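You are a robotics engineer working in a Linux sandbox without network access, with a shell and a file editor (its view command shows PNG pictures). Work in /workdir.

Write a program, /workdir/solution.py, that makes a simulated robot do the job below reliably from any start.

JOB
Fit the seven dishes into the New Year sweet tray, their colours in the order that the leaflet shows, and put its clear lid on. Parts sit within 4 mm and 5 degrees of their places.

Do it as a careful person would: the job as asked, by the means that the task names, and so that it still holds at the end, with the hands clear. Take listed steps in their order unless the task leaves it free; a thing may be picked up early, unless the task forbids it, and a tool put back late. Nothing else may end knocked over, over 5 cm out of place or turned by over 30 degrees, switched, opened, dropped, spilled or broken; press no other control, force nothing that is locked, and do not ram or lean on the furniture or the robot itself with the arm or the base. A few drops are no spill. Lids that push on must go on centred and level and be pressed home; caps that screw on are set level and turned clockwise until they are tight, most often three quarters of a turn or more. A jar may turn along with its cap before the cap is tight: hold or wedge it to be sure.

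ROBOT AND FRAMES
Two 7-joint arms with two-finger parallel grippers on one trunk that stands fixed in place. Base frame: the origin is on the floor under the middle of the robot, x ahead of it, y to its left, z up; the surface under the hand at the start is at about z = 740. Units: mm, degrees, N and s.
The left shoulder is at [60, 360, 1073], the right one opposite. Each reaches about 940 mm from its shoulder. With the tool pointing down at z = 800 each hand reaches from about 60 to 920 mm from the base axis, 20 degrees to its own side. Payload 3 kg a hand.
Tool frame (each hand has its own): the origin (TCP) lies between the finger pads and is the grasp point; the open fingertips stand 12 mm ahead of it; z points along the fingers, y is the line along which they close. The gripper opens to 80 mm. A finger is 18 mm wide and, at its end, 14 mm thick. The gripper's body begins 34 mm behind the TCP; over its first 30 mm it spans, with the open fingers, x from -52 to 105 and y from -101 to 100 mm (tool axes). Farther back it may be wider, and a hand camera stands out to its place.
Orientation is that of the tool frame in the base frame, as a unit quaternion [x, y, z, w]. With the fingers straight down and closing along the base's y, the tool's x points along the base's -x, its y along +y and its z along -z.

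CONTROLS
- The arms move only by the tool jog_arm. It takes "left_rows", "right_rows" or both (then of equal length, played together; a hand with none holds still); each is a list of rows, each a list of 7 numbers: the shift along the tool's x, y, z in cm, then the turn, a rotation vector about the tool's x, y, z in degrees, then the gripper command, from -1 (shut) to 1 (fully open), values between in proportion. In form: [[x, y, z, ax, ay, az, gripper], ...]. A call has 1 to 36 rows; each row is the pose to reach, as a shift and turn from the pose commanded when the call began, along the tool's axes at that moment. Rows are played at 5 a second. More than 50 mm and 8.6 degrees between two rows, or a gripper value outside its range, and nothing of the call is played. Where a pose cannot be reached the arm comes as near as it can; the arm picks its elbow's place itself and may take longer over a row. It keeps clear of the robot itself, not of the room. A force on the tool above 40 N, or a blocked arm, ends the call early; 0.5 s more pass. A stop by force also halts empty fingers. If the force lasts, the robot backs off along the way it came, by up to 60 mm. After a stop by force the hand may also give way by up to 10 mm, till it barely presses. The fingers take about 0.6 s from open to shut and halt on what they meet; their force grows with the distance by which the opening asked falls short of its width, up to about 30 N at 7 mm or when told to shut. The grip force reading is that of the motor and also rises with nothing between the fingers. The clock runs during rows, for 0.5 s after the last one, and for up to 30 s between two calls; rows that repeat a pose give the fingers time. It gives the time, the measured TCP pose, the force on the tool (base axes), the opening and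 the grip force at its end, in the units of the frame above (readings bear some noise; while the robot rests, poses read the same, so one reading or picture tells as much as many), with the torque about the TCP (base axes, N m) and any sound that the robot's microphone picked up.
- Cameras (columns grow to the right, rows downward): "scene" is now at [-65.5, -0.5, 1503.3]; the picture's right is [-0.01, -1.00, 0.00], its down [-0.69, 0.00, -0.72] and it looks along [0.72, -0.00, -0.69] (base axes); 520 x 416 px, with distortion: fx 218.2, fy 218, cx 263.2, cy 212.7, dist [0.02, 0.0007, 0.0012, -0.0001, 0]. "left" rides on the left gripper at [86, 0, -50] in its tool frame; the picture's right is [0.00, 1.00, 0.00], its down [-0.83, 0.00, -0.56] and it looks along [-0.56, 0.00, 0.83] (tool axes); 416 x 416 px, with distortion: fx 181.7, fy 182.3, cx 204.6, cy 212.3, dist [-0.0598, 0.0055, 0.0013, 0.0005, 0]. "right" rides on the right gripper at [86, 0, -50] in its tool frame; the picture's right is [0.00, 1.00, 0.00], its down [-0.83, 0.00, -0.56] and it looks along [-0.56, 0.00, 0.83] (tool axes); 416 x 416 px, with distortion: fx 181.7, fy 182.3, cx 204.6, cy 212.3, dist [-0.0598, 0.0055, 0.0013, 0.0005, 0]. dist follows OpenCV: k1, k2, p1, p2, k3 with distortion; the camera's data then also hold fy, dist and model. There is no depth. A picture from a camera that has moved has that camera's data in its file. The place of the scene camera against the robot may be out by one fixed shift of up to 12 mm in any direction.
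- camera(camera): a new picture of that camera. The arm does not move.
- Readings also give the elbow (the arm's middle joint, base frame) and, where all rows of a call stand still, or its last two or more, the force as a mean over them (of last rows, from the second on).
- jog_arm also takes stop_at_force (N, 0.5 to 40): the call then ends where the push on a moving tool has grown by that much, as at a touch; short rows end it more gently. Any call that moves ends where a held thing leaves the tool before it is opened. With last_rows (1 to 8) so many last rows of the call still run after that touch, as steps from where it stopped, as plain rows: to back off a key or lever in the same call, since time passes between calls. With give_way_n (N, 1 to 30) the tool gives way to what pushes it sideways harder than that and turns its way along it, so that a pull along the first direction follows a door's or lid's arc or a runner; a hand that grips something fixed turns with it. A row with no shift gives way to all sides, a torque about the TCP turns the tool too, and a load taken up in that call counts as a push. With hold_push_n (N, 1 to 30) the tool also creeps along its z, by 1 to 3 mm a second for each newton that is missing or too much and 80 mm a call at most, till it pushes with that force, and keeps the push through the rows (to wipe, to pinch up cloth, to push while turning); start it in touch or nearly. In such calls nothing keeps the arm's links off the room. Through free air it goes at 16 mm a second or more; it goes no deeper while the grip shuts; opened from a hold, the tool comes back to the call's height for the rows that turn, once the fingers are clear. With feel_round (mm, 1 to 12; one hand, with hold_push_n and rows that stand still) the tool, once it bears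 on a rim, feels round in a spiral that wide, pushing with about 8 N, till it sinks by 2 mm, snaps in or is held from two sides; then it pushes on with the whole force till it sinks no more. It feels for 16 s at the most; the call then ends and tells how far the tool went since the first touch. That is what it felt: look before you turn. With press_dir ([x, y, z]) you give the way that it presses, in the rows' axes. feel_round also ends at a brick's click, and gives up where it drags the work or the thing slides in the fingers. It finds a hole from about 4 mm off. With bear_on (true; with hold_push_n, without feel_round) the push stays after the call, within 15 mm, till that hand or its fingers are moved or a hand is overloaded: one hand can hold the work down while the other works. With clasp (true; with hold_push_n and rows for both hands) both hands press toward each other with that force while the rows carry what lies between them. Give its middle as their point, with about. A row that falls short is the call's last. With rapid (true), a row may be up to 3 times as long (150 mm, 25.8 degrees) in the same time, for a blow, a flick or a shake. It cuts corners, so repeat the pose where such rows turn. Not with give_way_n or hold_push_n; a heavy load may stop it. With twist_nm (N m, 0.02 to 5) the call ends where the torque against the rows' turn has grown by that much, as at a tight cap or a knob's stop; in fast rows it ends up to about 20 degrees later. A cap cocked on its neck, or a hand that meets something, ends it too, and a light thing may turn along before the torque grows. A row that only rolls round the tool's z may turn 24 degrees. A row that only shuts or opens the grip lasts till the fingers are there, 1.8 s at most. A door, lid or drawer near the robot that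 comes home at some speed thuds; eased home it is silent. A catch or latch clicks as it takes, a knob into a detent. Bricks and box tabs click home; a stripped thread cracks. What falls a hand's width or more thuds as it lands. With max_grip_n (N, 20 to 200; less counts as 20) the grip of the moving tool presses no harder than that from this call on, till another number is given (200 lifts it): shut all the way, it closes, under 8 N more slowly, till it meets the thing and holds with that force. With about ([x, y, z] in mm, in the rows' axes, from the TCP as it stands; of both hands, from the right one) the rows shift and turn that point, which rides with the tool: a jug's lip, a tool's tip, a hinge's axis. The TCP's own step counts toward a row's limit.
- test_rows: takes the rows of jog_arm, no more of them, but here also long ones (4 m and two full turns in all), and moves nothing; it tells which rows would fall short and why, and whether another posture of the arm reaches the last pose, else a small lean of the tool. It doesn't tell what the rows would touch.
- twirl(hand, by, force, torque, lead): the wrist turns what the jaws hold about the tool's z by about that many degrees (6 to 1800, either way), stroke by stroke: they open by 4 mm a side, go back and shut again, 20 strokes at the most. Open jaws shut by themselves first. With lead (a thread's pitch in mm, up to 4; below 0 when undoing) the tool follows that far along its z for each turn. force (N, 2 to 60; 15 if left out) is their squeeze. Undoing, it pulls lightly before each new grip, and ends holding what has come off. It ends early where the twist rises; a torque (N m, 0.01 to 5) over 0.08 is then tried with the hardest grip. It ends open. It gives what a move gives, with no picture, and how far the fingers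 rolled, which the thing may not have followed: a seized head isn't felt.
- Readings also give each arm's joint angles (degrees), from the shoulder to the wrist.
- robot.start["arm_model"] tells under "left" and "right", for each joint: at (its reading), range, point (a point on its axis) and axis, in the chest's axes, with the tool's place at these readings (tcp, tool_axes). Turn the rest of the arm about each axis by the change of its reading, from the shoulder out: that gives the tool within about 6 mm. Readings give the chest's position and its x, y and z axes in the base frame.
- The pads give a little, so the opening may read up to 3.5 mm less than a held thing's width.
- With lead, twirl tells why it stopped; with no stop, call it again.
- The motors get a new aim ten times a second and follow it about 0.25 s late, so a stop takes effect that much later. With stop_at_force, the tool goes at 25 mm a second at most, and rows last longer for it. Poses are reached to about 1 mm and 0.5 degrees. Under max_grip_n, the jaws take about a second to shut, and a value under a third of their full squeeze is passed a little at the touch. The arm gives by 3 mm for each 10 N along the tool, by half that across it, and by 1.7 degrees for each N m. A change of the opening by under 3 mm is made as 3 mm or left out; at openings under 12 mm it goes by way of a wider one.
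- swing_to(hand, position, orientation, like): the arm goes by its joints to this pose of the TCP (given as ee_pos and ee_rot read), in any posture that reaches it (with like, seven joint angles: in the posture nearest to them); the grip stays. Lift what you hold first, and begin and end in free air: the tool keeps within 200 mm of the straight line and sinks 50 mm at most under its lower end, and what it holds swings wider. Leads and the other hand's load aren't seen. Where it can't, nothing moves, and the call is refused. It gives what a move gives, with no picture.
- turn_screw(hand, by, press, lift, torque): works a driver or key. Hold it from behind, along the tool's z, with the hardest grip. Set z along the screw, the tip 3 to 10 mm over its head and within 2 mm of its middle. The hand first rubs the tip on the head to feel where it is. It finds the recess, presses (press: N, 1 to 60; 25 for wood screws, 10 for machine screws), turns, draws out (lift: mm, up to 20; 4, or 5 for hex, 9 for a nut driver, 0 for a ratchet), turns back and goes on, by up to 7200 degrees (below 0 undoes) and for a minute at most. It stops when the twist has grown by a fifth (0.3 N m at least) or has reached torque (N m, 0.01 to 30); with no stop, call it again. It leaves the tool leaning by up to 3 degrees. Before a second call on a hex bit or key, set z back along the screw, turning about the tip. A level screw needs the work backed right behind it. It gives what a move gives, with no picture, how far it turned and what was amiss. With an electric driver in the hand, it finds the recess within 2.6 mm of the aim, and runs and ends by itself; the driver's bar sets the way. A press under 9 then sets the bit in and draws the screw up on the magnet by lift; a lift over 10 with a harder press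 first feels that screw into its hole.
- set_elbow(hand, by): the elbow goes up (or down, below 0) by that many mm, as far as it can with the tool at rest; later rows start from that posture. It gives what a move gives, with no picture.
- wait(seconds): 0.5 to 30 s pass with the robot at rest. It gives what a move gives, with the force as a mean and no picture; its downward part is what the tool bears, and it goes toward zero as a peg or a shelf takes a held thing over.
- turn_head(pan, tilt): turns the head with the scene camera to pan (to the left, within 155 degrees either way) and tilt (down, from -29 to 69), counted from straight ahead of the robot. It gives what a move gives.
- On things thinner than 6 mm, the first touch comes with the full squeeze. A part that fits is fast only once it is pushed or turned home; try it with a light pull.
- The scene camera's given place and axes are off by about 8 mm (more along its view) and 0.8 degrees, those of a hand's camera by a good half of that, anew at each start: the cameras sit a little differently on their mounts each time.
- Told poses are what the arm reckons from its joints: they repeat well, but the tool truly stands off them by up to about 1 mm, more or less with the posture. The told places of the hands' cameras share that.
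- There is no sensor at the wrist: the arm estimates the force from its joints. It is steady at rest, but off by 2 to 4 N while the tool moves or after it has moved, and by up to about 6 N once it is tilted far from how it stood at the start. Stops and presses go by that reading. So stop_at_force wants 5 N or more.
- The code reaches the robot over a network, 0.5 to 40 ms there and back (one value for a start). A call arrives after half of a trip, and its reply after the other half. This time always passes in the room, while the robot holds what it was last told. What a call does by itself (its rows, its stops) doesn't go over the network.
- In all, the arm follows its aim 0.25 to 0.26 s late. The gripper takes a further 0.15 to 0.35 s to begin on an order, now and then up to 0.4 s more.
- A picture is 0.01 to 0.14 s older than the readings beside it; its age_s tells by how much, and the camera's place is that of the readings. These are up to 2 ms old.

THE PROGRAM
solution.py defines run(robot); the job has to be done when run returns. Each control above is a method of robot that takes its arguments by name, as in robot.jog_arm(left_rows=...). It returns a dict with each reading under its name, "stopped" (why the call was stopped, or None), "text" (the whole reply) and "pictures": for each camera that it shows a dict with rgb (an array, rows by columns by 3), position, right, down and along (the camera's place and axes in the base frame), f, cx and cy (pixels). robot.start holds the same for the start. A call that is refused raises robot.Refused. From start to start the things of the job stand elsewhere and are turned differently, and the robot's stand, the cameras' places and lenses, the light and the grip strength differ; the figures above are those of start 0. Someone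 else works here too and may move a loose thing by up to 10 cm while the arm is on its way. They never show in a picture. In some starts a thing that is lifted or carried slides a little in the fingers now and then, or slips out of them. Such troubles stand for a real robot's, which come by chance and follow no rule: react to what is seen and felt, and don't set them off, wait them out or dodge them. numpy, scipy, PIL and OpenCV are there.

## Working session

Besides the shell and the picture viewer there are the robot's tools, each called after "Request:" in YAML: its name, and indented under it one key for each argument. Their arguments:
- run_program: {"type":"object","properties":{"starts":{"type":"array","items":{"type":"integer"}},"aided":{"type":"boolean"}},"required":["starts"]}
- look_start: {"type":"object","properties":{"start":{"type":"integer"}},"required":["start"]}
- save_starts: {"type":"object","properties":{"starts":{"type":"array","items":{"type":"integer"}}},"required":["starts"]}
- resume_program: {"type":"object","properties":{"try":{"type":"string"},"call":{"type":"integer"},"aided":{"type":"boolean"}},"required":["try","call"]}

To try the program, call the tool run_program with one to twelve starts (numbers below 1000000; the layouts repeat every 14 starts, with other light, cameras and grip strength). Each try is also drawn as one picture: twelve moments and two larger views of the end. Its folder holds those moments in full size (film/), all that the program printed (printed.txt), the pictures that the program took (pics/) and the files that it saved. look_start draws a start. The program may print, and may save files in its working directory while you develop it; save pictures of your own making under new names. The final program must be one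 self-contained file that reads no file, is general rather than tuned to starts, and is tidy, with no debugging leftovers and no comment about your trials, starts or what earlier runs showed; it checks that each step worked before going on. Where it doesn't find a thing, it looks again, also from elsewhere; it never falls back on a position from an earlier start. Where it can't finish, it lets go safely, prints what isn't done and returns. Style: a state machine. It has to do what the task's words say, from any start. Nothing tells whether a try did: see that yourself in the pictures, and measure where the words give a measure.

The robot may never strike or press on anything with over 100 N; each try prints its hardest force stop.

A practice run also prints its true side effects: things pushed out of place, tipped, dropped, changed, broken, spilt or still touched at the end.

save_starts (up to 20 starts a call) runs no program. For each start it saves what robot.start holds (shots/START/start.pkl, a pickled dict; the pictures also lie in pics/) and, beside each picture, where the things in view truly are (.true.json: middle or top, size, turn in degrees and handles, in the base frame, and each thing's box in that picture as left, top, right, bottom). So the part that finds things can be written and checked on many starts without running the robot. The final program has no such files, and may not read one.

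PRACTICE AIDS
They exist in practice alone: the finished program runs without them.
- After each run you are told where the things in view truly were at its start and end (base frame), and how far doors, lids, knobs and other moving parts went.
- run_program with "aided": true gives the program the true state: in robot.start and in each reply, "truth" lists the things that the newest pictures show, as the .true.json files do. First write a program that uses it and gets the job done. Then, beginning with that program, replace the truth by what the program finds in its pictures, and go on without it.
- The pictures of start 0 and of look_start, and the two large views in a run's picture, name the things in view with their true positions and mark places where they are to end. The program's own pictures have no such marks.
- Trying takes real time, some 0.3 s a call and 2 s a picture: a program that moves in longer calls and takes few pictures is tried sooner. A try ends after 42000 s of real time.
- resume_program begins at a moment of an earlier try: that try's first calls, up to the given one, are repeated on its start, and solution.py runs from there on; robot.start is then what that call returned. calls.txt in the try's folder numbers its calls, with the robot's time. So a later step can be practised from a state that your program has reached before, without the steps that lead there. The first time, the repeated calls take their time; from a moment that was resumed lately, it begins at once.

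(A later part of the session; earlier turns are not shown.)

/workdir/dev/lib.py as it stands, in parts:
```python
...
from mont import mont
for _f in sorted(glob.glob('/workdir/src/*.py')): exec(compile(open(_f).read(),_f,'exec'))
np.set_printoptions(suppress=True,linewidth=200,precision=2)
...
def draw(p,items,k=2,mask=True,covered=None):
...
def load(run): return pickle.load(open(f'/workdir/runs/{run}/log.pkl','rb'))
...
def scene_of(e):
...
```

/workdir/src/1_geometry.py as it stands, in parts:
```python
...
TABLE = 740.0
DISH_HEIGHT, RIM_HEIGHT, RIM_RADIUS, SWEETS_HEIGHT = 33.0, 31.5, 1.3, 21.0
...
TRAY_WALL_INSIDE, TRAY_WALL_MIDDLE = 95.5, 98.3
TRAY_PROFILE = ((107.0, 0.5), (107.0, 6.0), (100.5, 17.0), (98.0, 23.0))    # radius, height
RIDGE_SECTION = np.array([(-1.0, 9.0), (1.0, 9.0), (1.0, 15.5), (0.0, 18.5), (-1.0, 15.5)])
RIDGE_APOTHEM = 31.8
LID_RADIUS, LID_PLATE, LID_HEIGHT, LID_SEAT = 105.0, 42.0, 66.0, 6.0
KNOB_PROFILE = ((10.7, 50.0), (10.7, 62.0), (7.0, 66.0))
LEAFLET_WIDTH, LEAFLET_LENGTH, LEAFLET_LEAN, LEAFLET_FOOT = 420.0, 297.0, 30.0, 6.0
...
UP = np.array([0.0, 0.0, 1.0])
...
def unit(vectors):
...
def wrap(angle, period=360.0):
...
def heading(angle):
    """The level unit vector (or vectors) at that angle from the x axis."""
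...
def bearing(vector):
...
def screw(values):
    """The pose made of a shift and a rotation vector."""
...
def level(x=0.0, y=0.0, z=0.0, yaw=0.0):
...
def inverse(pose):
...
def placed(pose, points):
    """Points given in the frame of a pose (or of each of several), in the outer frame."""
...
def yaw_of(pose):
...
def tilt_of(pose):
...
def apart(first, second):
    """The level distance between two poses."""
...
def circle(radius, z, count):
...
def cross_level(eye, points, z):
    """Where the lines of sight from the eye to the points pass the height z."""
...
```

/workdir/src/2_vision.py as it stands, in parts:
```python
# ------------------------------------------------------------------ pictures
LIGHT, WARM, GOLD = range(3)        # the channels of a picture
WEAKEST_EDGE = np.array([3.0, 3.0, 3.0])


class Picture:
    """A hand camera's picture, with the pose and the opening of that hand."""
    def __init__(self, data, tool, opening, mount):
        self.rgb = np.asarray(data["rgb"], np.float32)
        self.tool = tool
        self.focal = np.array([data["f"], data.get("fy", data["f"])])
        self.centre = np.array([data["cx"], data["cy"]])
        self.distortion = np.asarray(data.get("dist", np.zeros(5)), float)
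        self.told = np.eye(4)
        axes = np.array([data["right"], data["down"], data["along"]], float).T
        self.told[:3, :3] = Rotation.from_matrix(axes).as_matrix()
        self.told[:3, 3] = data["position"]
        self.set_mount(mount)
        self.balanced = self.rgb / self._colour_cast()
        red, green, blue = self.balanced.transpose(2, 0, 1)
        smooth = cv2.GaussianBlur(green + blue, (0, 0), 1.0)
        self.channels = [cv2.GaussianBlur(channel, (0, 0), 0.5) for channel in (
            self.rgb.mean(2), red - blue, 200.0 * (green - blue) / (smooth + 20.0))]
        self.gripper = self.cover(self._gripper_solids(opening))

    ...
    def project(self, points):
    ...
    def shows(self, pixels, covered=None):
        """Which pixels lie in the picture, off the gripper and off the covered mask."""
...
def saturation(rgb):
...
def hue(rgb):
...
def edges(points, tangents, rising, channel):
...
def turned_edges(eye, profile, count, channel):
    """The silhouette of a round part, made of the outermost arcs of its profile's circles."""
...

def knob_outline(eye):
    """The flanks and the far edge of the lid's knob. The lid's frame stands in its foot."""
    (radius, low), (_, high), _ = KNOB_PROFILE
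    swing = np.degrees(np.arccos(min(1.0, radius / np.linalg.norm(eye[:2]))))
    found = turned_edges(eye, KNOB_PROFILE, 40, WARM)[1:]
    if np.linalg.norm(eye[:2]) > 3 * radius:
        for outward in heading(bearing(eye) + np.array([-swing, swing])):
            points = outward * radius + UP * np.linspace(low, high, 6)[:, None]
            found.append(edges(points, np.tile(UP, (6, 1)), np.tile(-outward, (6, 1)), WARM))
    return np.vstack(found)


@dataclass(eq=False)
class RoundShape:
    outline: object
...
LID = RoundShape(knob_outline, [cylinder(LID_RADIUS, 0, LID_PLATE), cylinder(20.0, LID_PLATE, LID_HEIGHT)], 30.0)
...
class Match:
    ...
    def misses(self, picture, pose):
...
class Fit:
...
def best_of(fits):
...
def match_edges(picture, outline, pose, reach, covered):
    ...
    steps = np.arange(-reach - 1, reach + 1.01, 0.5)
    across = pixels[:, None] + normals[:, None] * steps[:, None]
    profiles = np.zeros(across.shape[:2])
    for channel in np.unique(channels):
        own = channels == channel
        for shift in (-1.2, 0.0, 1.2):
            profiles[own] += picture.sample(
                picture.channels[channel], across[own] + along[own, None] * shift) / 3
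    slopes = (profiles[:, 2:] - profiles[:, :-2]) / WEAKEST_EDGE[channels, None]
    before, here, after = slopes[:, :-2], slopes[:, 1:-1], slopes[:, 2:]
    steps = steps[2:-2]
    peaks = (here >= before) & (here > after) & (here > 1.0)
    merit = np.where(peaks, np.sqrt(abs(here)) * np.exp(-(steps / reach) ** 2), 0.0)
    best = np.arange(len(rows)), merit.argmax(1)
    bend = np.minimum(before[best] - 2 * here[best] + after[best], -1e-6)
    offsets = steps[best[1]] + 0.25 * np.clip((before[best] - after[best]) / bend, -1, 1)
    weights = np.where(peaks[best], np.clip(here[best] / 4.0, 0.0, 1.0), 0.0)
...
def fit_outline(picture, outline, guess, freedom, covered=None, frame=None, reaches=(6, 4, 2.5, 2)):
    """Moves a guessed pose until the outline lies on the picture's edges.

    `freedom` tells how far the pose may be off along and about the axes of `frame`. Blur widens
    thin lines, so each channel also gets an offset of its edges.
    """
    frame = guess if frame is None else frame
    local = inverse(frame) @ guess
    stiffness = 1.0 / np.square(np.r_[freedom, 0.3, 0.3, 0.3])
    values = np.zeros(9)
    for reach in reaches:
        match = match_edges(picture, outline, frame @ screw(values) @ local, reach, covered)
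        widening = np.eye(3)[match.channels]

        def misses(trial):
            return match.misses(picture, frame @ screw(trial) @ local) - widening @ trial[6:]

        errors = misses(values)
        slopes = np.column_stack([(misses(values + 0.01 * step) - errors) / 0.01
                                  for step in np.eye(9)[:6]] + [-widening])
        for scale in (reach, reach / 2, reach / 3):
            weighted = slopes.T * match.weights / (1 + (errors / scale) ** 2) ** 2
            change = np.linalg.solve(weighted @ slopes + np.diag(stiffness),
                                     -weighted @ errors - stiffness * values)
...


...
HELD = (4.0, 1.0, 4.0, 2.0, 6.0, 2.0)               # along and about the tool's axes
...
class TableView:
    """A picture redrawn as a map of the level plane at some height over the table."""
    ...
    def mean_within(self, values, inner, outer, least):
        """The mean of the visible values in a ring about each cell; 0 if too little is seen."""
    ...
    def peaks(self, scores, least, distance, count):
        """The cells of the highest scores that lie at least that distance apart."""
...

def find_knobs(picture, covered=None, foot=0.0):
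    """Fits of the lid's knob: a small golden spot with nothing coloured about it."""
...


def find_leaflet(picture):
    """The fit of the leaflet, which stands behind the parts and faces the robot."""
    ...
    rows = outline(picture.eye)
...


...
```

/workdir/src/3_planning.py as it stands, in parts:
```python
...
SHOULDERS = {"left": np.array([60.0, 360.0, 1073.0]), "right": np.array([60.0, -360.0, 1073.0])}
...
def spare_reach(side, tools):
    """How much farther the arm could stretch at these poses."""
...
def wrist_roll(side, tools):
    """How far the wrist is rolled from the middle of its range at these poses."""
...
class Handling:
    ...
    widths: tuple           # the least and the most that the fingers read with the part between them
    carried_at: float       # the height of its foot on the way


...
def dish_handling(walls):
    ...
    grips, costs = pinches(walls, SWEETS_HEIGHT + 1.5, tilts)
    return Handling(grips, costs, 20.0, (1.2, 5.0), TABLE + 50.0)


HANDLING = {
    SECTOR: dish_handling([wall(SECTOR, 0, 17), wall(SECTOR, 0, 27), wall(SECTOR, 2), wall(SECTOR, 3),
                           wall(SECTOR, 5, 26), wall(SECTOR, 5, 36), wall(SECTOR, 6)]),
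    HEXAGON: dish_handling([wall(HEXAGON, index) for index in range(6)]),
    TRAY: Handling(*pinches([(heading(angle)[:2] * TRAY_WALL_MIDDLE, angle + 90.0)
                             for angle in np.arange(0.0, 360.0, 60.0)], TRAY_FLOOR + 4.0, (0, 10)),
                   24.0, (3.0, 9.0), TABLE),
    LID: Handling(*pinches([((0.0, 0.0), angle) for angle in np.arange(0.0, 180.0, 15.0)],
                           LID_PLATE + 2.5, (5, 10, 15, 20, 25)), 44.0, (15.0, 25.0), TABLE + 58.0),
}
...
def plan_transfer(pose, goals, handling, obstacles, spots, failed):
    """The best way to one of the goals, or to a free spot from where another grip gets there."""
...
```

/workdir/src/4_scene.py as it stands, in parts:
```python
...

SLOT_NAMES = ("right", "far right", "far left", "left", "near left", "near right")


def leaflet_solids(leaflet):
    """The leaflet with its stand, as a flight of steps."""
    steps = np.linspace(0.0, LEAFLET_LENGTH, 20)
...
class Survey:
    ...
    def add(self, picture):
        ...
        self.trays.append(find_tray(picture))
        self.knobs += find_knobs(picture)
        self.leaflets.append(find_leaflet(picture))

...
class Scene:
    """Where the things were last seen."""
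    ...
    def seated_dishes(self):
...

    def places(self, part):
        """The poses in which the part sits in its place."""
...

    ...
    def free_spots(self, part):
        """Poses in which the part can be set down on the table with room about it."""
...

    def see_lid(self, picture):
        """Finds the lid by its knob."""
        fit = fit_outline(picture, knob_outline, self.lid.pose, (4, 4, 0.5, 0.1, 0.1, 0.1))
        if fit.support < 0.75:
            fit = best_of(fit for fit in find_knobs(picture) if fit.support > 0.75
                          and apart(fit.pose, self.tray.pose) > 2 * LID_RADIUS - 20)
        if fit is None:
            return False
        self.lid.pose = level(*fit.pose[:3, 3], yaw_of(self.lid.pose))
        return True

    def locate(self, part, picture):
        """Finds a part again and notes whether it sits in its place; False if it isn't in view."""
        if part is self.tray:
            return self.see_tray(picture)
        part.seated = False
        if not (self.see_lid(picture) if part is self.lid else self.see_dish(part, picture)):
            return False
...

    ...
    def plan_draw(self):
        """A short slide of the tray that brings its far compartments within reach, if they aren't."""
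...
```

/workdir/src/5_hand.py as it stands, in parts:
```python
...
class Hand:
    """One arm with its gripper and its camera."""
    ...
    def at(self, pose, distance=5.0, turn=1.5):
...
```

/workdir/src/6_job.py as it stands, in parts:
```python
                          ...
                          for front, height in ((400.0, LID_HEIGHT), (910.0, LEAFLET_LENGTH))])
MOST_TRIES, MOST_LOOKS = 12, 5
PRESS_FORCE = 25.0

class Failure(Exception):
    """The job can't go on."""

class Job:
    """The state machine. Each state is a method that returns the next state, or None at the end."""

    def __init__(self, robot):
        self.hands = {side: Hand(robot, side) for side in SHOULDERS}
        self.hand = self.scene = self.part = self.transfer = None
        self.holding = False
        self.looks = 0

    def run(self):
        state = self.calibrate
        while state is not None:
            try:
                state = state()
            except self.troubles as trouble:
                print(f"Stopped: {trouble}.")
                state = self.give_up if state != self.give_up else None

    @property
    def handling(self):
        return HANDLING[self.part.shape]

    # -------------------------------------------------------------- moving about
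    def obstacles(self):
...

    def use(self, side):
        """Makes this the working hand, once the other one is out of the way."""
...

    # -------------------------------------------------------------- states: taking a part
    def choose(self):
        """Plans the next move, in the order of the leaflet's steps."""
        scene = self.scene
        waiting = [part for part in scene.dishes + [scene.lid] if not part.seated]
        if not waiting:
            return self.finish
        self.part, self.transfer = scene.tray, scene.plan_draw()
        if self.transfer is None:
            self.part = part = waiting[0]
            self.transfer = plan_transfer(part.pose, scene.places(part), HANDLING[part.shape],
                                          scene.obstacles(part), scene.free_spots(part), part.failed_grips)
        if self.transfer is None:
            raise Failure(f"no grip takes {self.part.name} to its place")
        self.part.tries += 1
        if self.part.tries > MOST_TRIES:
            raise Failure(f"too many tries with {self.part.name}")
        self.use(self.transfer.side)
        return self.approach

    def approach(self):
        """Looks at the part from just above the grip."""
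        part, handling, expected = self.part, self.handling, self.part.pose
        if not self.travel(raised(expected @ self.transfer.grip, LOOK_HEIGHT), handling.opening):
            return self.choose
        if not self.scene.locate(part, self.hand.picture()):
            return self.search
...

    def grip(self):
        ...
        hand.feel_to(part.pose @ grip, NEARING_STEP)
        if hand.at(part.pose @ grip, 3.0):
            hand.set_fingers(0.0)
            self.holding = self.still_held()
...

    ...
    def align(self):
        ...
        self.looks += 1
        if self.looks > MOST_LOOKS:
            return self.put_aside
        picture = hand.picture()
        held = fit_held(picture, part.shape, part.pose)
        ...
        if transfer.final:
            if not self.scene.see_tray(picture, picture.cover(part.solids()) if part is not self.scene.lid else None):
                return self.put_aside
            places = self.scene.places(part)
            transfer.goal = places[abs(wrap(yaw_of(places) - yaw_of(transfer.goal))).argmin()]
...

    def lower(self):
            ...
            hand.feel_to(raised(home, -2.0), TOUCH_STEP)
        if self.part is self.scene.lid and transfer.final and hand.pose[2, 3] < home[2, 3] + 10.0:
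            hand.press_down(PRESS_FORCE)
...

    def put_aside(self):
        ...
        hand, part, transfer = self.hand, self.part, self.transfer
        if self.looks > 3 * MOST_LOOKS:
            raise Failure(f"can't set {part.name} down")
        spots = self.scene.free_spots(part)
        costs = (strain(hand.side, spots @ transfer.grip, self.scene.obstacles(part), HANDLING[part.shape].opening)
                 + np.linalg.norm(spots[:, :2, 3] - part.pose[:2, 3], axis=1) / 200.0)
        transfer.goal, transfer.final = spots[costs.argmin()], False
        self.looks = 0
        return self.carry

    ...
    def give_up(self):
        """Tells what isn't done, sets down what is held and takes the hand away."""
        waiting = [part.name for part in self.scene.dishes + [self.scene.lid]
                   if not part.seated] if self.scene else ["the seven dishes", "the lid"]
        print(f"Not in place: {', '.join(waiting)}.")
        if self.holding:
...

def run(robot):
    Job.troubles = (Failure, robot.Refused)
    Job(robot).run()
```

View /workdir/m.png

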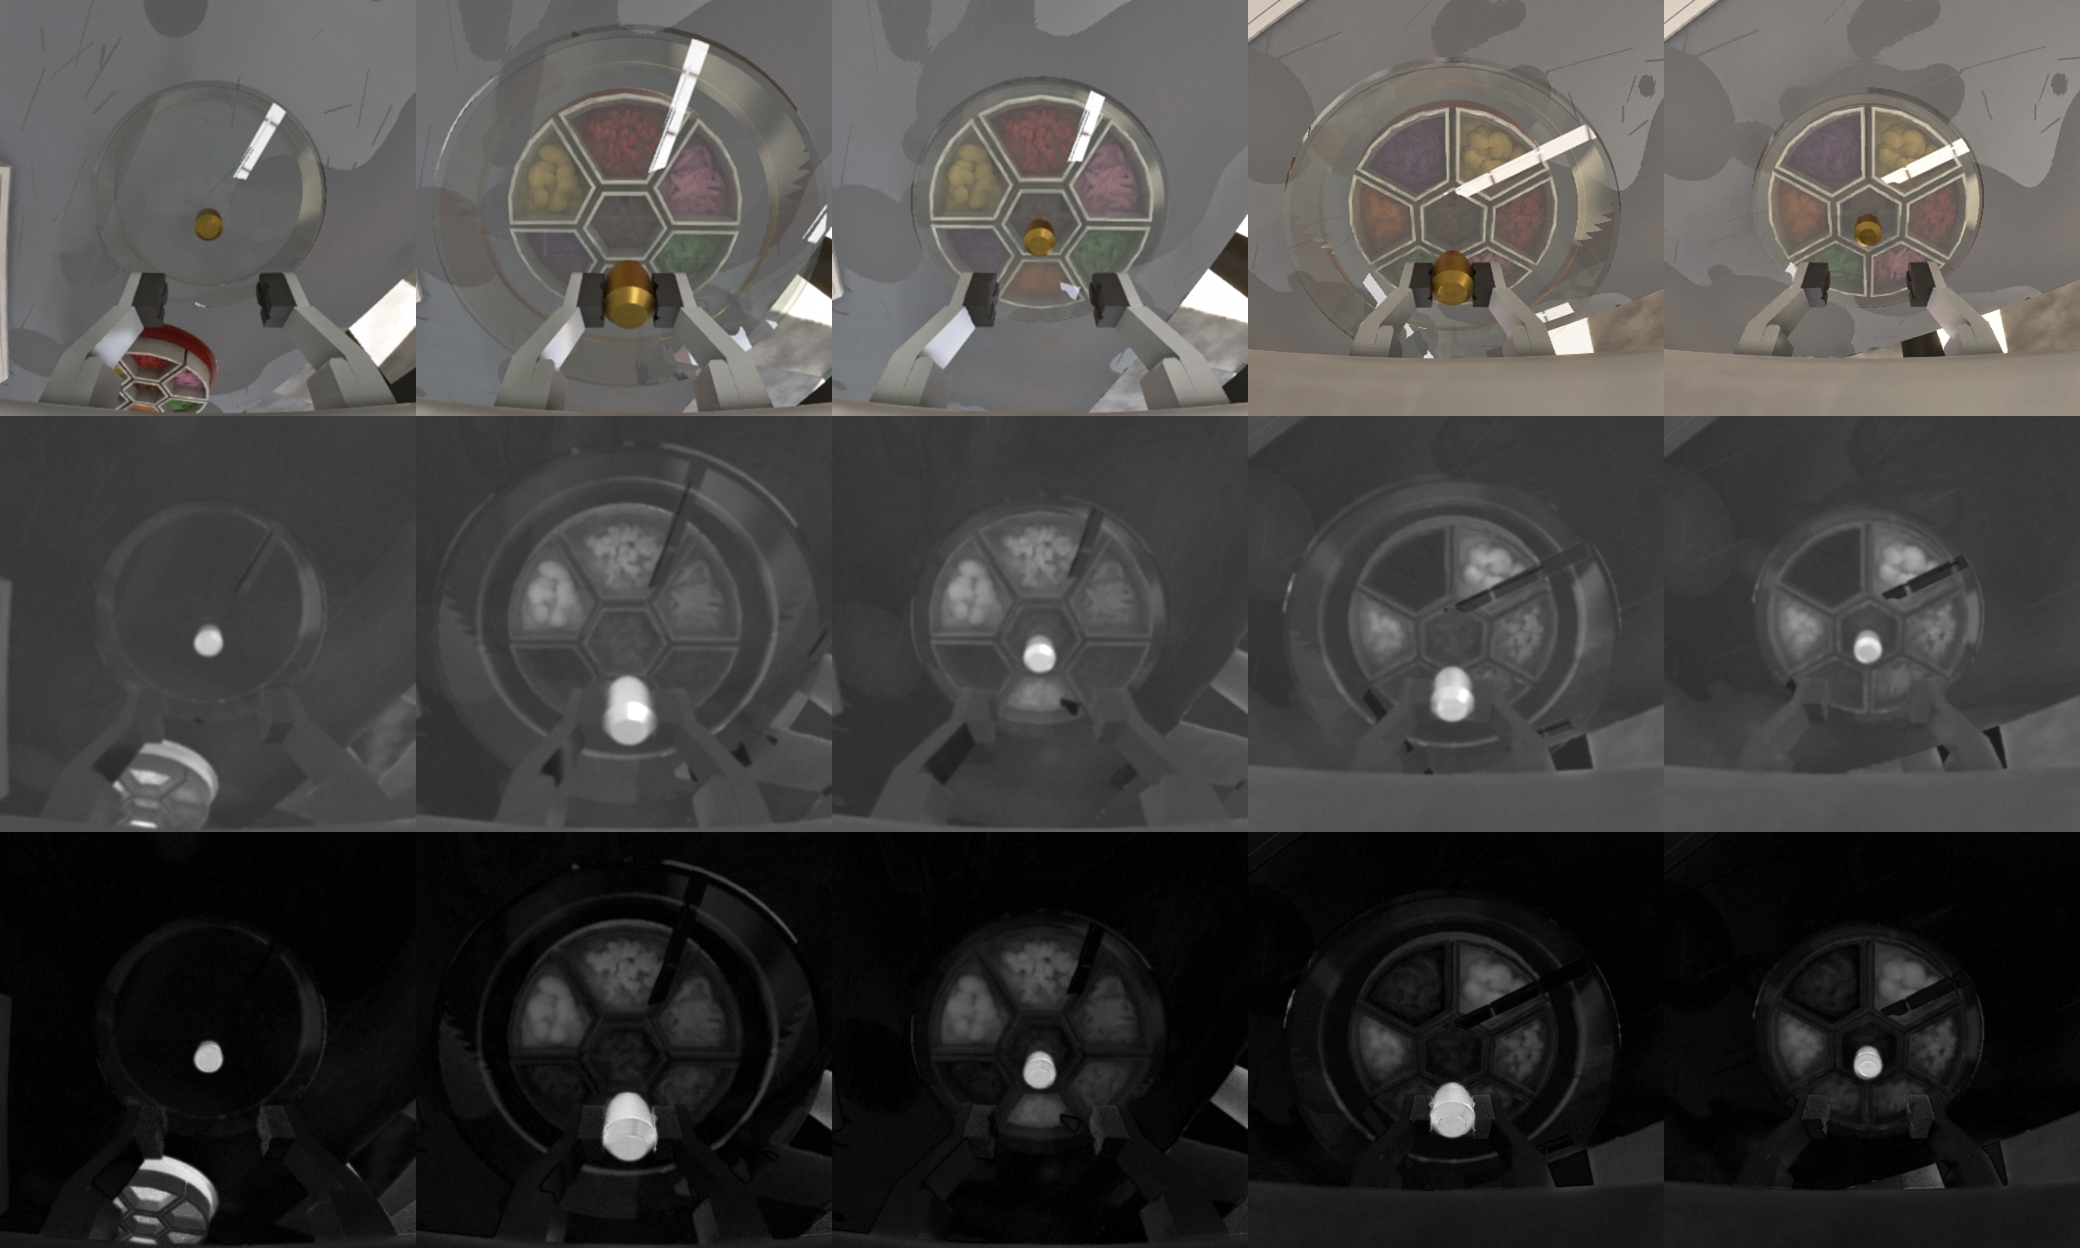

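```bash
cd /workdir/dev && python - <<'E'
from lib import *
ims=[]
for run,n in (('017_start8',222),('017_start8',230),('017_start5',229),('017_start8',19),('017_start8',9),('017_start8',11)):
  for e in load(run):
    if e['n']==n:
        m={'right':[-3.62, 2.44, 15.95, -0.19, -0.17, -0.04],'left':[-4.64, 3.22, -2.71, -0.02, 0.04, 0.01]}[e['side']] if run=='017_start8' else e['mount']
        p=Picture(e['data'],e['tool'],e['opening'],np.array(m)); t=e['truth']['clear tray lid']; T=level(*t['centre'][:2],t['foot_top_z'][0])
        u=p.project(placed(T,np.array([0,0,54.])))
        k=10; im=draw(p,[],k=k,mask=False)
        for r,z,c in ((10.7,42,(255,0,0)),(10.7,50,(0,255,0)),(10.7,62,(0,255,255)),(7,66,(255,0,255))):
            for x,y in p.project(placed(T,circle(r,z,24))): cv2.circle(im,(int((x+.5)*k),int((y+.5)*k)),2,c,-1)
        im=cv2.copyMakeBorder(im,400,400,400,400,0); x,y=np.int32(u*k)
        if 0<x<4160 and 0<y<4160: ims.append(im[y:y+800,x+100:x+700])
print(len(ims)); cv2.imwrite('../m.png',np.hstack(ims[:4]))
E
```

```text
3
```

View /workdir/m.png

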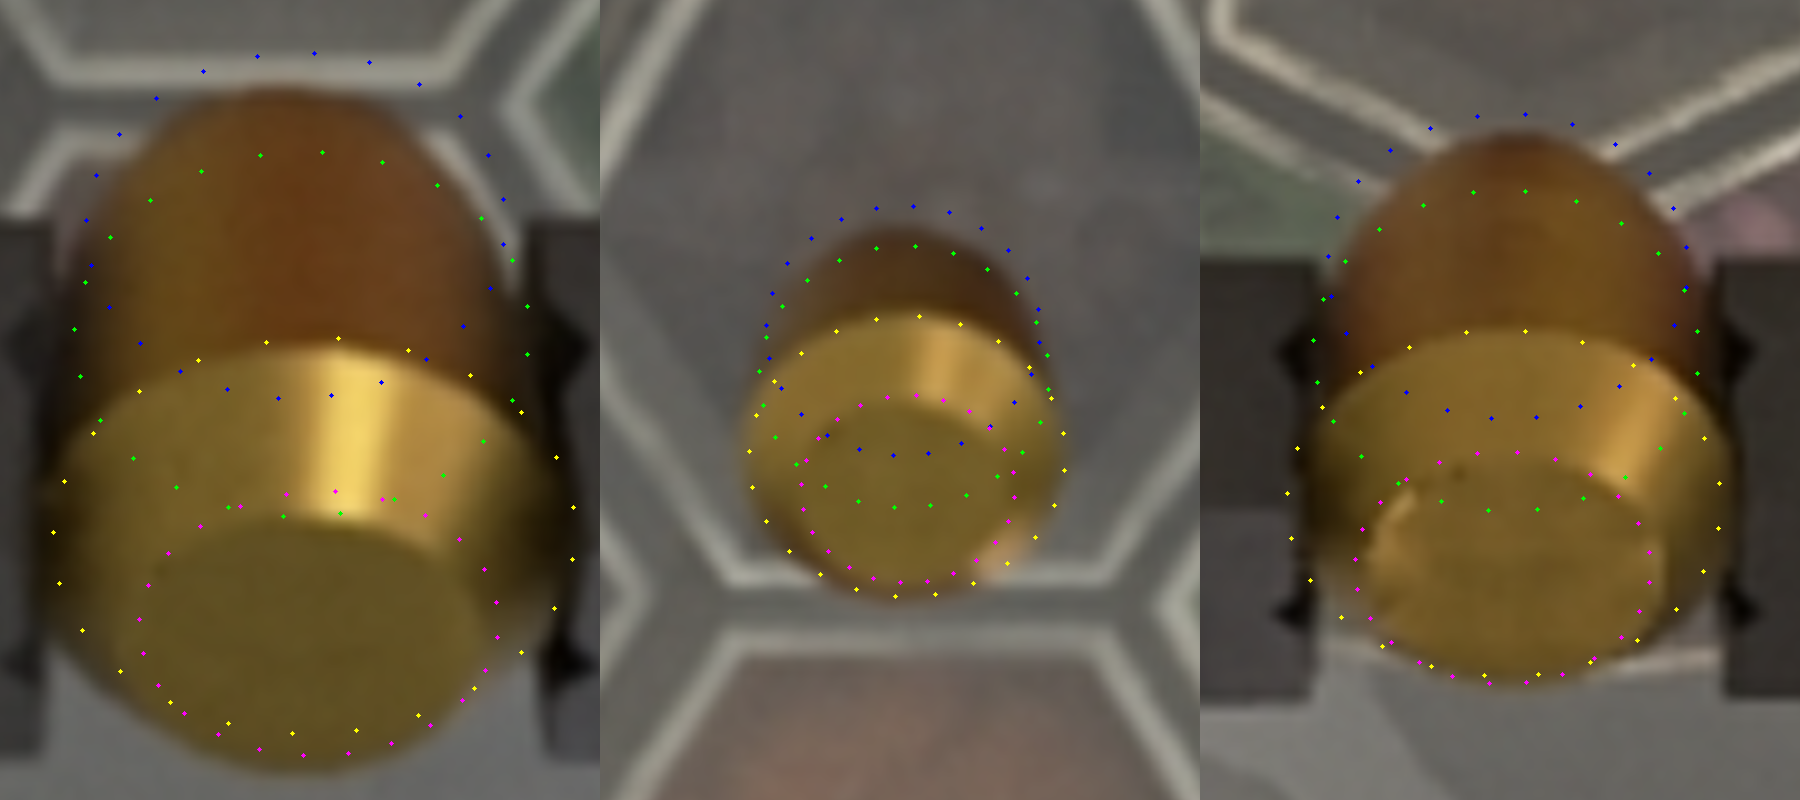

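```bash
cd /workdir && cat > dev/ed.py <<'E'
def sub(f,a,b):
    s=open(f).read(); assert s.count(a)==1,(f,a,s.count(a)); open(f,'w').write(s.replace(a,b))
def between(f,a,b,new):
    s=open(f).read(); i=s.index(a); j=s.index(b,i) if b else len(s); open(f,'w').write(s[:i]+new+s[j:])
G,V,P,S,H,J=['/workdir/src/'+n for n in ('1_geometry.py','2_vision.py','3_planning.py','4_scene.py','5_hand.py','6_job.py')]
E
cd dev && python - <<'E'
from ed import *
sub(G,"TRAY_PROFILE = ((107.0, 0.5), (107.0, 6.0), (100.5, 17.0), (98.0, 23.0))","TRAY_PROFILE = ((107.0, 6.0), (107.0, 8.5), (100.5, 17.0), (98.0, 23.0))")
sub(G,"105.0, 42.0, 66.0, 6.0","105.0, 42.0, 66.0, 9.0")
sub(G,"KNOB_PROFILE = ((10.7, 50.0), (10.7, 62.0), (7.0, 66.0))","KNOB_PROFILE = ((11.0, 45.5), (11.0, 61.5), (7.0, 66.0))\nKNOB_MIDDLE = 56.0")
sub(V,"""LIGHT, WARM, GOLD = range(3)        # the channels of a picture
WEAKEST_EDGE = np.array([3.0, 3.0, 3.0])
""","""CHANNELS = LIGHT, WARM, GOLD, VIVID = range(4)      # the ways in which a picture is read
WEAKEST_EDGE = 3.0
""")
sub(V,"200.0 * (green - blue) / (smooth + 20.0))]","200.0 * (green - blue) / (smooth + 20.0),\n            100.0 * saturation(self.balanced))]")
sub(V,"WEAKEST_EDGE[channels, None]","WEAKEST_EDGE")
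sub(V,"""np.r_[freedom, 0.3, 0.3, 0.3])
    values = np.zeros(9)""","""np.r_[freedom, [0.3] * len(CHANNELS)])
    values = np.zeros(len(stiffness))""")
sub(V,"np.eye(3)[match.channels]","np.eye(len(CHANNELS))[match.channels]")
sub(V,"np.eye(9)[:6]","np.eye(6)")
sub(V,"(misses(values + 0.01 * step) - errors) / 0.01","(misses(values + 0.01 * step) - errors) / 0.01")
sub(V,"np.eye(6)]","np.eye(len(values))[:6]]")
between(V,"def knob_outline","@dataclass(eq=False)\nclass RoundShape",'''def knob_outline(eye):
    """The silhouette of the lid's knob. The lid's frame stands in the middle of its foot."""
    (radius, low), (_, high), _ = KNOB_PROFILE
    swing = np.degrees(np.arccos(min(1.0, radius / np.linalg.norm(eye[:2]))))
    found = turned_edges(eye, KNOB_PROFILE, 40, VIVID)
    if np.linalg.norm(eye[:2]) > 3 * radius:
        for outward in heading(bearing(eye) + np.array([-swing, swing])):
            points = outward * radius + UP * np.linspace(low, high, 5)[:, None]
            found.append(edges(points, np.tile(UP, (5, 1)), np.tile(-outward, (5, 1)), VIVID))
    return np.vstack(found)


''')
between(V,"def find_knobs","def find_leaflet",'''def golden_spots(picture):
    """Points on the lines of sight to small, vividly golden spots, such as the lid's knob."""
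    view = TableView(picture, KNOB_MIDDLE + 10.0)
    golden = (np.clip((saturation(view.rgb) - 0.3) / 0.2, 0, 1) * (abs(hue(view.rgb) - 35.0) < 25.0))
    scores = view.mean_within(golden, 0, 8, 0.9) - 2 * view.mean_within(golden, 22, 32, 0.5)
    return [np.r_[view.GRID[cell], view.z] for cell in view.peaks(scores, 0.4, 30, 6)]


def fit_knob(picture, guess, freedom=(8, 8, 0.5, 0.1, 0.1, 0.1)):
    """The fit of the lid's knob, or None."""
    fit = fit_outline(picture, knob_outline, guess, freedom, frame=level(*placed(guess, UP * KNOB_MIDDLE)))
    return fit if fit.support > 0.7 and fit.match.share_in_view > 0.7 else None


def lid_under(picture, spot, rise=0.0, lean=np.zeros(3)):
    """The pose of a lid whose knob shows at that spot, with its middle raised and leaning so."""
    turned = screw(np.r_[0.0, 0.0, rise, lean])
    knob = placed(turned, UP * KNOB_MIDDLE)
    return level(*cross_level(picture.eye, spot[None], TABLE + knob[2])[0] - knob) @ turned


''')
sub(S,"self.knobs += find_knobs(picture)","self.knobs += filter(None, (fit_knob(picture, lid_under(picture, spot)) for spot in golden_spots(picture)))")
between(S,"    def see_lid","    def locate",'''    def see_lid(self, picture):
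        """Finds the lid by its knob: where it was left, on the table, or leaning on the full tray."""
        fit = fit_knob(picture, self.lid.pose, (3, 3, 0.5, 0.1, 0.1, 0.1))
        if fit is None or fit.support < 0.85:
            fits = [fit]
            for spot, (lean, nearest, farthest) in itertools.product(golden_spots(picture), LID_LEANS):
                away = unit((spot - self.tray.pose[:3, 3]) * [1.0, 1.0, 0.0])
                guess = lid_under(picture, spot, LID_RADIUS * np.sin(np.radians(lean)), lean * np.cross(UP, away))
                if nearest < apart(guess, self.tray.pose) < farthest:
                    fits.append(fit_knob(picture, guess, (8, 8, 0.5 + lean / 4, 0.1, 0.1, 0.1)))
            fit = best_of(fits)
        if fit is None:
            return False
        self.lid.pose = fit.pose
        return True

''')
sub(S,'''SLOT_NAMES = ("right", "far right", "far left", "left", "near left", "near right")
''','''SLOT_NAMES = ("right", "far right", "far left", "left", "near left", "near right")
# How far a lid leans on the table, the tray's wall or the dishes, and between which distances
# from the tray's middle.
LID_LEANS = ((0.0, 190.0, np.inf), (8.0, 0.0, 20.0), (14.0, 0.0, 215.0))
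''')

# ---- job
between(J,"class Job:","    # -------------------------------------------------------------- moving about",'''class Job:
    """The state machine. Each state is a method that returns the next state, or None at the end."""

    def __init__(self, robot):
        self.hands = {side: Hand(robot, side) for side in SHOULDERS}
        self.hand = self.scene = self.part = self.transfer = None
        self.holding = self.inspection_due = False
        self.looks = 0

    def run(self):
        state = self.calibrate
        while state is not None:
            try:
                state = state()
            except Exception as trouble:
                print(f"Stopped: {trouble}")
                state = self.give_up if state != self.give_up else None

    @property
    def handling(self):
        return HANDLING[self.part.shape]

''')
sub(J,'''    # -------------------------------------------------------------- states: taking a part
''','''    def inspect(self):
        """Looks at the tray from above, and at the place and the colour of each dish in it."""
        scene = self.scene
        picture = self.view(scene.tray.pose[:3, 3] + UP * DISH_HEIGHT, 180.0)
        if not picture or not scene.locate(scene.tray, picture):
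            self.part = scene.tray
            self.count_try()
            return self.search
        for dish in scene.seated_dishes():
            scene.locate(dish, picture)
        self.inspection_due = False
        return self.choose

    # -------------------------------------------------------------- states: taking a part
''')
between(J,"    def choose(self):","    def approach",'''    def choose(self):
        """Plans the next move, in the order of the leaflet's steps."""
        scene = self.scene
        if self.inspection_due:
            return self.inspect
        if not scene.waiting():
            return self.finish
        self.part = scene.tray
        self.transfer = scene.plan_draw() if scene.tray.tries < MOST_DRAWS else None
        if self.transfer is None:
            self.part = part = scene.waiting()[0]
            self.transfer = plan_transfer(part.pose, scene.places(part), self.handling,
                                          scene.obstacles(part), scene.free_spots(part), part.failed_grips)
        if self.transfer is None:
            raise Failure(f"no grip takes {self.part.name} to its place")
        self.count_try()
        self.use(self.transfer.side)
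        return self.approach

    def count_try(self):
        self.part.tries += 1
        if self.part.tries > MOST_TRIES:
            raise Failure(f"too many tries with {self.part.name}")

''')
sub(S,'''    def places(self, part):''','''    def waiting(self):
        return [part for part in (*self.dishes, self.lid) if not part.seated]

    def places(self, part):''')
sub(J,"MOST_TRIES, MOST_LOOKS = 12, 5\nPRESS_FORCE = 25.0","MOST_TRIES, MOST_DRAWS, MOST_LOOKS = 15, 4, 5\nPRESS_FORCE = 15.0")
sub(J,"""        if hand.at(part.pose @ grip, 3.0):
""","""        self.inspection_due = self.scene.waiting() == [part, self.scene.lid]
        if hand.at(part.pose @ grip, self.handling.slack):
""")
sub(P,"""    carried_at: float ""","""    slack: float            # by how much a touch may stop the fingers short of the grip
    carried_at: float """)
sub(P,"20.0, (1.2, 5.0), TABLE + 50.0)","20.0, (1.2, 5.0), 4.0, TABLE + 50.0)")
sub(P,"24.0, (3.0, 9.0), TABLE),","24.0, (3.0, 9.0), 3.0, TABLE),")
sub(P,"44.0, (15.0, 25.0), TABLE + 58.0),","44.0, (15.0, 25.0), 9.0, TABLE + 58.0),")
sub(J,"""        if self.looks > MOST_LOOKS:
            return self.put_aside
""","""        if self.looks == MOST_LOOKS:
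            return self.put_aside
        if self.looks > 2 * MOST_LOOKS:
            raise Failure(f"can't set {part.name} down")
""")
sub(J,"""else None):
                return self.put_aside""","""else None):
                self.inspection_due = True
                return self.put_aside""")
sub(J,"""        if self.looks > 3 * MOST_LOOKS:
            raise Failure(f"can't set {part.name} down")
        spots = self.scene.free_spots(part)
""","""        spots = self.scene.free_spots(part)
        if not len(spots):
            raise Failure(f"no room to set {part.name} down")
""")
sub(J,"""spots[costs.argmin()], False
        self.looks = 0
""","""spots[costs.argmin()], False
""")
sub(J,"hand.pose[2, 3] < home[2, 3] + 10.0","hand.pose[2, 3] < home[2, 3] + 8.0")
sub(J,"""        waiting = [part.name for part in self.scene.dishes + [self.scene.lid]
                   if not part.seated] if self.scene else ["the seven dishes", "the lid"]
""","""        waiting = [part.name for part in self.scene.waiting()] if self.scene else ["the dishes", "the lid"]
""")
sub(J,"    Job.troubles = (Failure, robot.Refused)\n","")
E
cat > trace.py <<'E'


# ================= development trace (not part of the final program)
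import pickle as _pk, time as _tm, traceback as _tb, builtins as _bi
_STRESS=@STRESS@
_LOG=[]; _TR={}; _J=[None]; _OUT=open('trace.txt','w'); _N=dict(drop=0,forced=0,retry=0,search=0,aside=0,nogrip=0)
np.set_printoptions(suppress=True,linewidth=220,precision=1)
def _p(*a): _bi.print(*a,file=_OUT,flush=True)
def _f(P): return '(%.1f %.1f %.1f y%.1f t%.1f)'%(*P[:3,3],yaw_of(P),tilt_of(P))
_NAME={'the middle dish':'tamarind dish','the right dish':'melon seed dish','the far right dish':'candied ginger dish','the far left dish':'sweet potato dish','the left dish':'candied kumquat dish','the near left dish':'winter melon dish','the near right dish':'candied coconut dish','the tray':'lacquer sweet tray','the lid':'clear tray lid'}
def _truth(p):
    t=_TR.get(_NAME[p.name])
    return ' TRUE %s y%s t%s z%s'%(t['centre'][:2],t['yaw'],t['tilt'],t['foot_top_z'][0]) if t else ''
class _Robot:
    def __init__(s,r): s.r=r; s.start=r.start; s.Refused=r.Refused; s.n=0; s.cut=None; s.rng=np.random.default_rng(int(abs(r.start['left_ee_pos'][0])*10)+@SEED@); s.forced={}
    def jog_arm(s,**kw):
        side='left' if 'left_rows' in kw else 'right'; rows=kw[side+'_rows']; forced=False
        if s.cut is not None:
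            if s.cut<len(rows)-1:
                k=s.cut; g=-0.2 if _J[0].part.name=='the lid' else -0.7
                rows=rows[:k+1]+[rows[min(k+1,len(rows)-1)][:6]+[g]]*5+[rows[min(k+1,len(rows)-1)]]*5
                kw={side+'_rows':rows}; s.cut=None; forced=True; _N['forced']+=1
            else: s.cut-=len(rows)-1
        r=s.r.jog_arm(**kw); s.n+=1; s.last=r
        if forced: r['stopped']='FORCED DROP'
        elif 'left the tool' in (r['stopped'] or ''): _N['drop']+=1
        if r['stopped'] or 'hold_push_n' in kw or 'short' in r['text']:
            _p('     #%d jog'%s.n,len(rows),r[side+'_ee_pos'],'F',r[side+'_ft_force'],'w',r[side+'_width'],(r['stopped'] or '')[:75], ' '.join(l for l in r['text'].split('\n') if 'short' in l)[:160])
        return r
    def camera(s,**kw):
        r=s.r.camera(**kw); s.n+=1
        for t in r.get('truth',[]) or []: _TR[t['name']]=t
        return r
def _picture(s):
    data=s.robot.camera(camera=s.side)['pictures'][s.side]; j=_J[0]
    _LOG.append(dict(n=s.robot.n,state=j.now,side=s.side,data=data,tool=s.pose,opening=s.opening,mount=s.mount,truth=dict(_TR),
        part=j.part and j.part.name,poses=j.scene and {p.name:(p.pose,p.seated,p.seat,p.colour) for p in j.scene.dishes+[j.scene.tray,j.scene.lid]},leaflet=j.scene and j.scene.leaflet))
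    return Picture(data,s.pose,s.opening,s.mount)
Hand.picture=_picture
_cw=Scene.carrying_way
def _carrying_way(s,side,part,*a):
    w=_cw(s,side,part,*a); r=_J[0].hand.robot
    if w is None: _p('     NO WAY')
    elif len(w)>5 and r.forced.get(part.name,0)<_STRESS[1] and r.rng.random()<_STRESS[0]:
        r.forced[part.name]=r.forced.get(part.name,0)+1
        r.cut=int(len(w)-1-r.rng.integers(0,min(len(w),_STRESS[2])))
    return w
Scene.carrying_way=_carrying_way
def _wrap(name):
    f=getattr(Job,name)
    def g(s):
        s.now=name; t0=_tm.process_time()
        try: nxt=f(s)
        except Exception: _p(_tb.format_exc()[-700:]); raise
        r=s.hands['left'].robot; x=''; r.cut=None; nn=nxt and nxt.__name__
        if name=='survey': x='\n'+'\n'.join('   %s %s %s%s'%(p.name,_f(p.pose),'' if p.colour is None else 'h%.0f s%.2f'%(hue(p.colour),saturation(p.colour)),_truth(p)) for p in s.scene.dishes+[s.scene.tray,s.scene.lid])
        elif name=='calibrate': x=str(s.hand.mount.round(2).tolist())
        elif name=='inspect': x=' '.join(('' if p.seated else 'NOT')+_f(inverse(s.scene.tray.pose@p.seat)@p.pose) for p in s.scene.dishes)
        elif name=='choose' and nn=='approach':
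            t=s.transfer; x='%s %s %s tilt %.0f m%.0f/%.0f roll %.0f/%.0f cost %.1f goal %s'%(s.part.name,t.side,'final' if t.final else 'STAGE',tilt_of(t.grip),spare_reach(t.side,s.part.pose@t.grip),spare_reach(t.side,t.goal@t.grip),wrist_roll(t.side,s.part.pose@t.grip),wrist_roll(t.side,t.goal@t.grip),t.cost,_f(t.goal))
        elif name in('approach','check','search','align','lower'):
            x=_f(s.part.pose)+(_truth(s.part) if name!='lower' else '')
            if name in('check','align') and s.part.seat is not None and s.transfer.final: x+=' tray'+_f(s.scene.tray.pose)+_truth(s.scene.tray)+' rel'+_f(inverse(s.scene.tray.pose@s.part.seat)@s.part.pose)+(' SEATED' if s.part.seated else '')
        elif name in('grip','carry'): x='w%.1f'%s.hand.opening
        _N['retry']+=(name,nn)==('lower','carry'); _N['search']+=name=='search'; _N['aside']+=name=='put_aside'; _N['nogrip']+=(name,nn)==('grip','let_go')
        if name not in('lift','let_go') and (name,nn) not in(('grip','lift'),('carry','align')): _p('#%d %s>%s'%(r.n,name,nn),x,'[%.1fs]'%(_tm.process_time()-t0) if _tm.process_time()-t0>4 else '')
        return nxt
    g.__name__=name; setattr(Job,name,g)
for _n in 'survey calibrate search inspect choose approach grip draw lift carry align lower put_aside let_go check finish give_up nudge'.split():
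    if hasattr(Job,_n): _wrap(_n)
_fh=fit_held
def fit_held(p,shape,guess):
    P=_fh(p,shape,guess)
    if P is None: _p('     held: NOT SEEN')
    else:
        D=inverse(p.tool)@P@inverse(guess)@p.tool; _p('     held: slip',D[:3,3],Rotation.from_matrix(D[:3,:3]).as_rotvec(degrees=True),'sup %.2f'%fit_outline(p,shape.outline,P,HELD,frame=p.tool).support)
    return P
_init=Job.__init__
def _ini(s,r): _init(s,r); _J[0]=s
Job.__init__=_ini
_run=run
def run(robot):
    R=_Robot(robot)
    try: _run(R)
    finally: _pk.dump(_LOG,open('log.pkl','wb'))
    R.camera(camera='scene'); x=''
    if _TR:
        t=_TR['lacquer sweet tray']; T=level(*t['centre'][:2],TABLE,t['yaw']); ok=True; worst=[0,0]
        for i,n in enumerate(_NAME.values()):
            if i==7: continue
            d=_TR[n]; seat=T if i in(0,8) else T@level(yaw=60*(i-1))@level(64)
            e=np.hypot(*(d['centre'][:2]-seat[:2,3])); a=0 if i==8 else abs(wrap(d['yaw']-yaw_of(seat),60 if i==0 else 360))
            ok&=e<4 and a<5 and d['tilt']<5 and abs(d['foot_top_z'][0]-749)<3; worst=np.maximum(worst,[e,a])
        x='RESULT %s worst %s'%('OK' if ok else 'FAILED',worst)
    print(x,_N,'cpu %.0f'%_tm.process_time()); _p(x,_N)
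E
cat > ../build.sh <<'E'
#!/bin/sh
# ./build.sh [dev [stress "(p,max per part,last n poses)" [seed]]]
cd /workdir
python - "$1" "${2:-(0,0,0)}" "${3:-0}" <<'P'
import glob,sys
s='\n\n\n'.join(open(f).read().strip('\n') for f in sorted(glob.glob('src/*.py')))+'\n'
if sys.argv[1]=='dev': s+=open('dev/trace.py').read().replace('@STRESS@',sys.argv[2]).replace('@SEED@',sys.argv[3])
open('solution.py','w').write(s); compile(s,'s','exec')
P
E
../build.sh dev
cat > t9.py <<'E'
from lib import *
import trace_names
for run in sys.argv[1:]:
  L=load(run); M={e['side']:e['mount'] for e in L}
  for e in L:
    if e['state'] in('survey','calibrate') or e['part']=='the lid':
        p=Picture(e['data'],e['tool'],e['opening'],M[e['side']]); t=e['truth'].get('clear tray lid')
        if e['part']=='the lid':
            S=scene_of(e)
            if e['state']=='align': P=fit_held(p,LID,S.lid.pose); print(run,e['n'],'held',P[:3,3]-[*t['centre'][:2],t['foot_top_z'][0]],'%.1f'%tilt_of(P),fit_outline(p,knob_outline,P,HELD,frame=p.tool).support); continue
            ok=S.see_lid(p); f=fit_knob(p,S.lid.pose,(8,8,8,.1,.1,.1)); print(run,e['n'],e['state'],ok,S.lid.pose[:3,3]-[*t['centre'][:2],t['foot_top_z'][0]],'%.1f'%tilt_of(S.lid.pose),f and (f.support,f.pose[2,3]-t['foot_top_z'][0]),len(golden_spots(p)))
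        else:
            F=[fit_knob(p,lid_under(p,s)) for s in golden_spots(p)]
            if F: print(run,e['n'],[f and ('%.2f'%f.support,(f.pose[:2,3]-(t['centre'][:2] if t else 0)).round(1).tolist()) for f in F])
E
sed -i '/trace_names/d' t9.py; python t9.py 017_start8 017_start5
```

```text
017_start8 3 [('0.89', [-0.4, 0.6]), None, None, None, None, None]
017_start8 5 [None, None, None, None]
017_start8 7 [None]
017_start8 10 [None, None, None]
017_start8 12 [None]
017_start8 15 [None, None, None, None, None, None]
017_start8 17 [None, None, None, None]
017_start8 19 [None, None, None]
017_start8 22 [None, None, None, None, None, None]
017_start8 24 [None, None]
017_start8 26 [None, None, None, None, None, None]
017_start8 28 [None, None, None, None, None, None]
017_start8 31 [('0.95', [-1.4, 0.5]), None, None, None, None, None]
017_start8 33 [('0.78', [-1.2, 2.4]), None, None, None, None, None]
017_start8 35 [None, None, None, None, None, None]
017_start8 216 approach True [-0.47 -0.43 -0.16] 0.0 (np.float64(0.896551724137931), np.float64(-5.539968778772959)) 2
017_start8 222 held [1.2 0.6 1.2] 0.9 0.7666666666666667
017_start8 230 check True [0.4  0.48 0.23] 0.4 (np.float64(0.9166666666666666), np.float64(-3.083752673119534)) 1
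017_start8 232 approach True [-0.53  0.81  0.26] 0.0 (np.float64(0.8448275862068966), np.float64(-4.276217517332157)) 1
017_start8 238 held [-1.85  1.05  1.93] 2.9 0.8620689655172413
017_start8 246 check True [-1.44  0.02 -3.04] 0.8 (np.float64(0.75), np.float64(-4.677026922900836)) 1
017_start5 3 [('0.97', [-1.8, 0.2]), None, None, None, None, None]
017_start5 5 [None, None, None, None, None]
017_start5 7 [None]
017_start5 10 [None, None, None, None, None]
017_start5 12 [None]
017_start5 15 [None, None, None, None, None, None]
017_start5 17 [None, None, None, None, None]
017_start5 22 [None, None, None]
017_start5 24 [None]
017_start5 26 [None, None, None, None, None]
017_start5 28 [None, None, None, None, None, None]
017_start5 31 [('0.97', [-1.6, -0.1]), None, None, None, None, None]
017_start5 33 [('0.83', [-0.4, -0.6]), None, None, None, None, None]
017_start5 35 [None, None, None, None, None, None]
017_start5 221 approach True [ 0.27 -0.57  0.01] 0.0 (np.float64(0.75), np.float64(0.2845619652593996)) 4
017_start5 223 approach True [-0.77  0.09 -0.09] 0.0 (np.float64(0.896551724137931), np.float64(-4.691622102506699)) 3
017_start5 229 held [-1.61  0.3   0.63] 2.1 0.875
017_start5 237 check True [-0.03  0.22 -0.16] 0.6 (np.float64(0.896551724137931), np.float64(-2.6341246548075787)) 1
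```

```bash
cd /workdir/dev && cat > t10.py <<'E'
from lib import *
import lib
G=vars(lib); D=[]
for run in sys.argv[1:]:
  L=load(run); M={e['side']:e['mount'] for e in L}
  for e in L:
    t=e['truth'].get('clear tray lid')
    if t and t['tilt']==0 and (e['part']=='the lid' and e['state'] in('approach','check','align') or e['state']=='survey'):
        p=Picture(e['data'],e['tool'],e['opening'],M[e['side']]); T=level(*t['centre'][:2],t['foot_top_z'][0])
        u=p.project(T[:3,3]+UP*56)
        if np.linalg.norm(p.eye-T[:3,3]-UP*56)<330 and p.shows(u): D.append((e['state'],p,T,p.channels[VIVID]))
def ev(prof,ch):
    G['KNOB_PROFILE']=prof; R={}
    for st,p,T,viv in D:
        r,g,b=p.balanced.transpose(2,0,1)
        p.channels[VIVID]={'viv':viv,'warm':p.channels[WARM],'blue':cv2.GaussianBlur(-b,(0,0),.5),'mix':cv2.GaussianBlur(0.4*r-b,(0,0),.5)}[ch]
        if st=='align':
            f=fit_outline(p,knob_outline,T,HELD,frame=p.tool); d=inverse(p.tool)@f.pose@inverse(T)@p.tool
            R.setdefault(st,[]).append([f.support,d[0,3],d[2,3],Rotation.from_matrix(d[:3,:3]).as_rotvec(degrees=True)[1]])
        else:
            f=fit_outline(p,knob_outline,T,(8,8,8 if st!='survey' else .5,.1,.1,.1)); R.setdefault('survey' if st=='survey' else 'near',[]).append([f.support,apart(f.pose,T),f.pose[2,3]-T[2,3]])
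    print(ch,prof,*['%s %s+-%s'%(k,np.mean(v,0),np.std(v,0)) for k,v in R.items()],sep='\n     ')
if __name__=='__main__':
  for ch in ('viv','warm','blue','mix'): ev(((11,45.5),(11,61.5),(7,66)),ch)
  for prof in (((11,45),(11,61),(7,66)),((11,46.5),(11,62),(7,66)),((11,46),(11,61),(6.5,66))): ev(prof,'mix')
E
python t10.py 017_start8 017_start5
```

```text
viv
     ((11, 45.5), (11, 61.5), (7, 66))
     survey [ 0.95  1.51 -0.04]+-[0.01 0.02 0.01]
     near [ 0.85  2.12 -3.41]+-[0.06 0.68 1.7 ]
     align [ 0.83  0.82 -0.85 -1.05]+-[0.04 0.3  0.34 0.59]
warm
     ((11, 45.5), (11, 61.5), (7, 66))
     survey [ 0.95  1.68 -0.04]+-[0.04 0.05 0.01]
     near [ 0.88  2.11 -3.57]+-[0.01 0.35 1.01]
     align [ 0.83  0.62 -0.75 -0.78]+-[0.02 0.77 0.6  0.98]
blue
     ((11, 45.5), (11, 61.5), (7, 66))
     survey [ 0.95  1.72 -0.02]+-[0.02 0.02 0.  ]
     near [ 0.84  1.51 -2.44]+-[0.09 0.4  0.61]
     align [ 0.77  1.08 -1.09 -1.06]+-[0.02 0.3  0.24 0.71]
mix
     ((11, 45.5), (11, 61.5), (7, 66))
     survey [ 0.96  1.76 -0.03]+-[0.01 0.03 0.01]
     near [ 0.91  1.64 -2.64]+-[0.09 0.44 1.07]
     align [ 0.8   1.24 -1.13 -1.07]+-[0.03 0.12 0.27 0.66]
mix
     ((11, 45), (11, 61), (7, 66))
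     survey [ 0.96  1.44 -0.02]+-[0.   0.06 0.01]
     near [ 0.92  1.66 -2.29]+-[0.06 0.43 0.89]
     align [ 0.83  1.38 -1.27 -3.69]+-[0.02 0.16 0.21 0.5 ]
mix
     ((11, 46.5), (11, 62), (7, 66))
     survey [ 0.95  2.3  -0.03]+-[0.   0.03 0.01]
     near [ 0.91  1.41 -2.68]+-[0.09 0.35 1.12]
     align [ 0.74  1.71 -1.28  1.35]+-[0.07 0.15 0.3  0.36]
mix
     ((11, 46), (11, 61), (6.5, 66))
     survey [ 0.96  1.69 -0.02]+-[0.01 0.02 0.01]
     near [ 0.91  1.23 -1.47]+-[0.08 0.24 0.88]
     align [ 0.78  2.56 -2.11 -0.83]+-[0.03 0.27 0.23 0.68]
```

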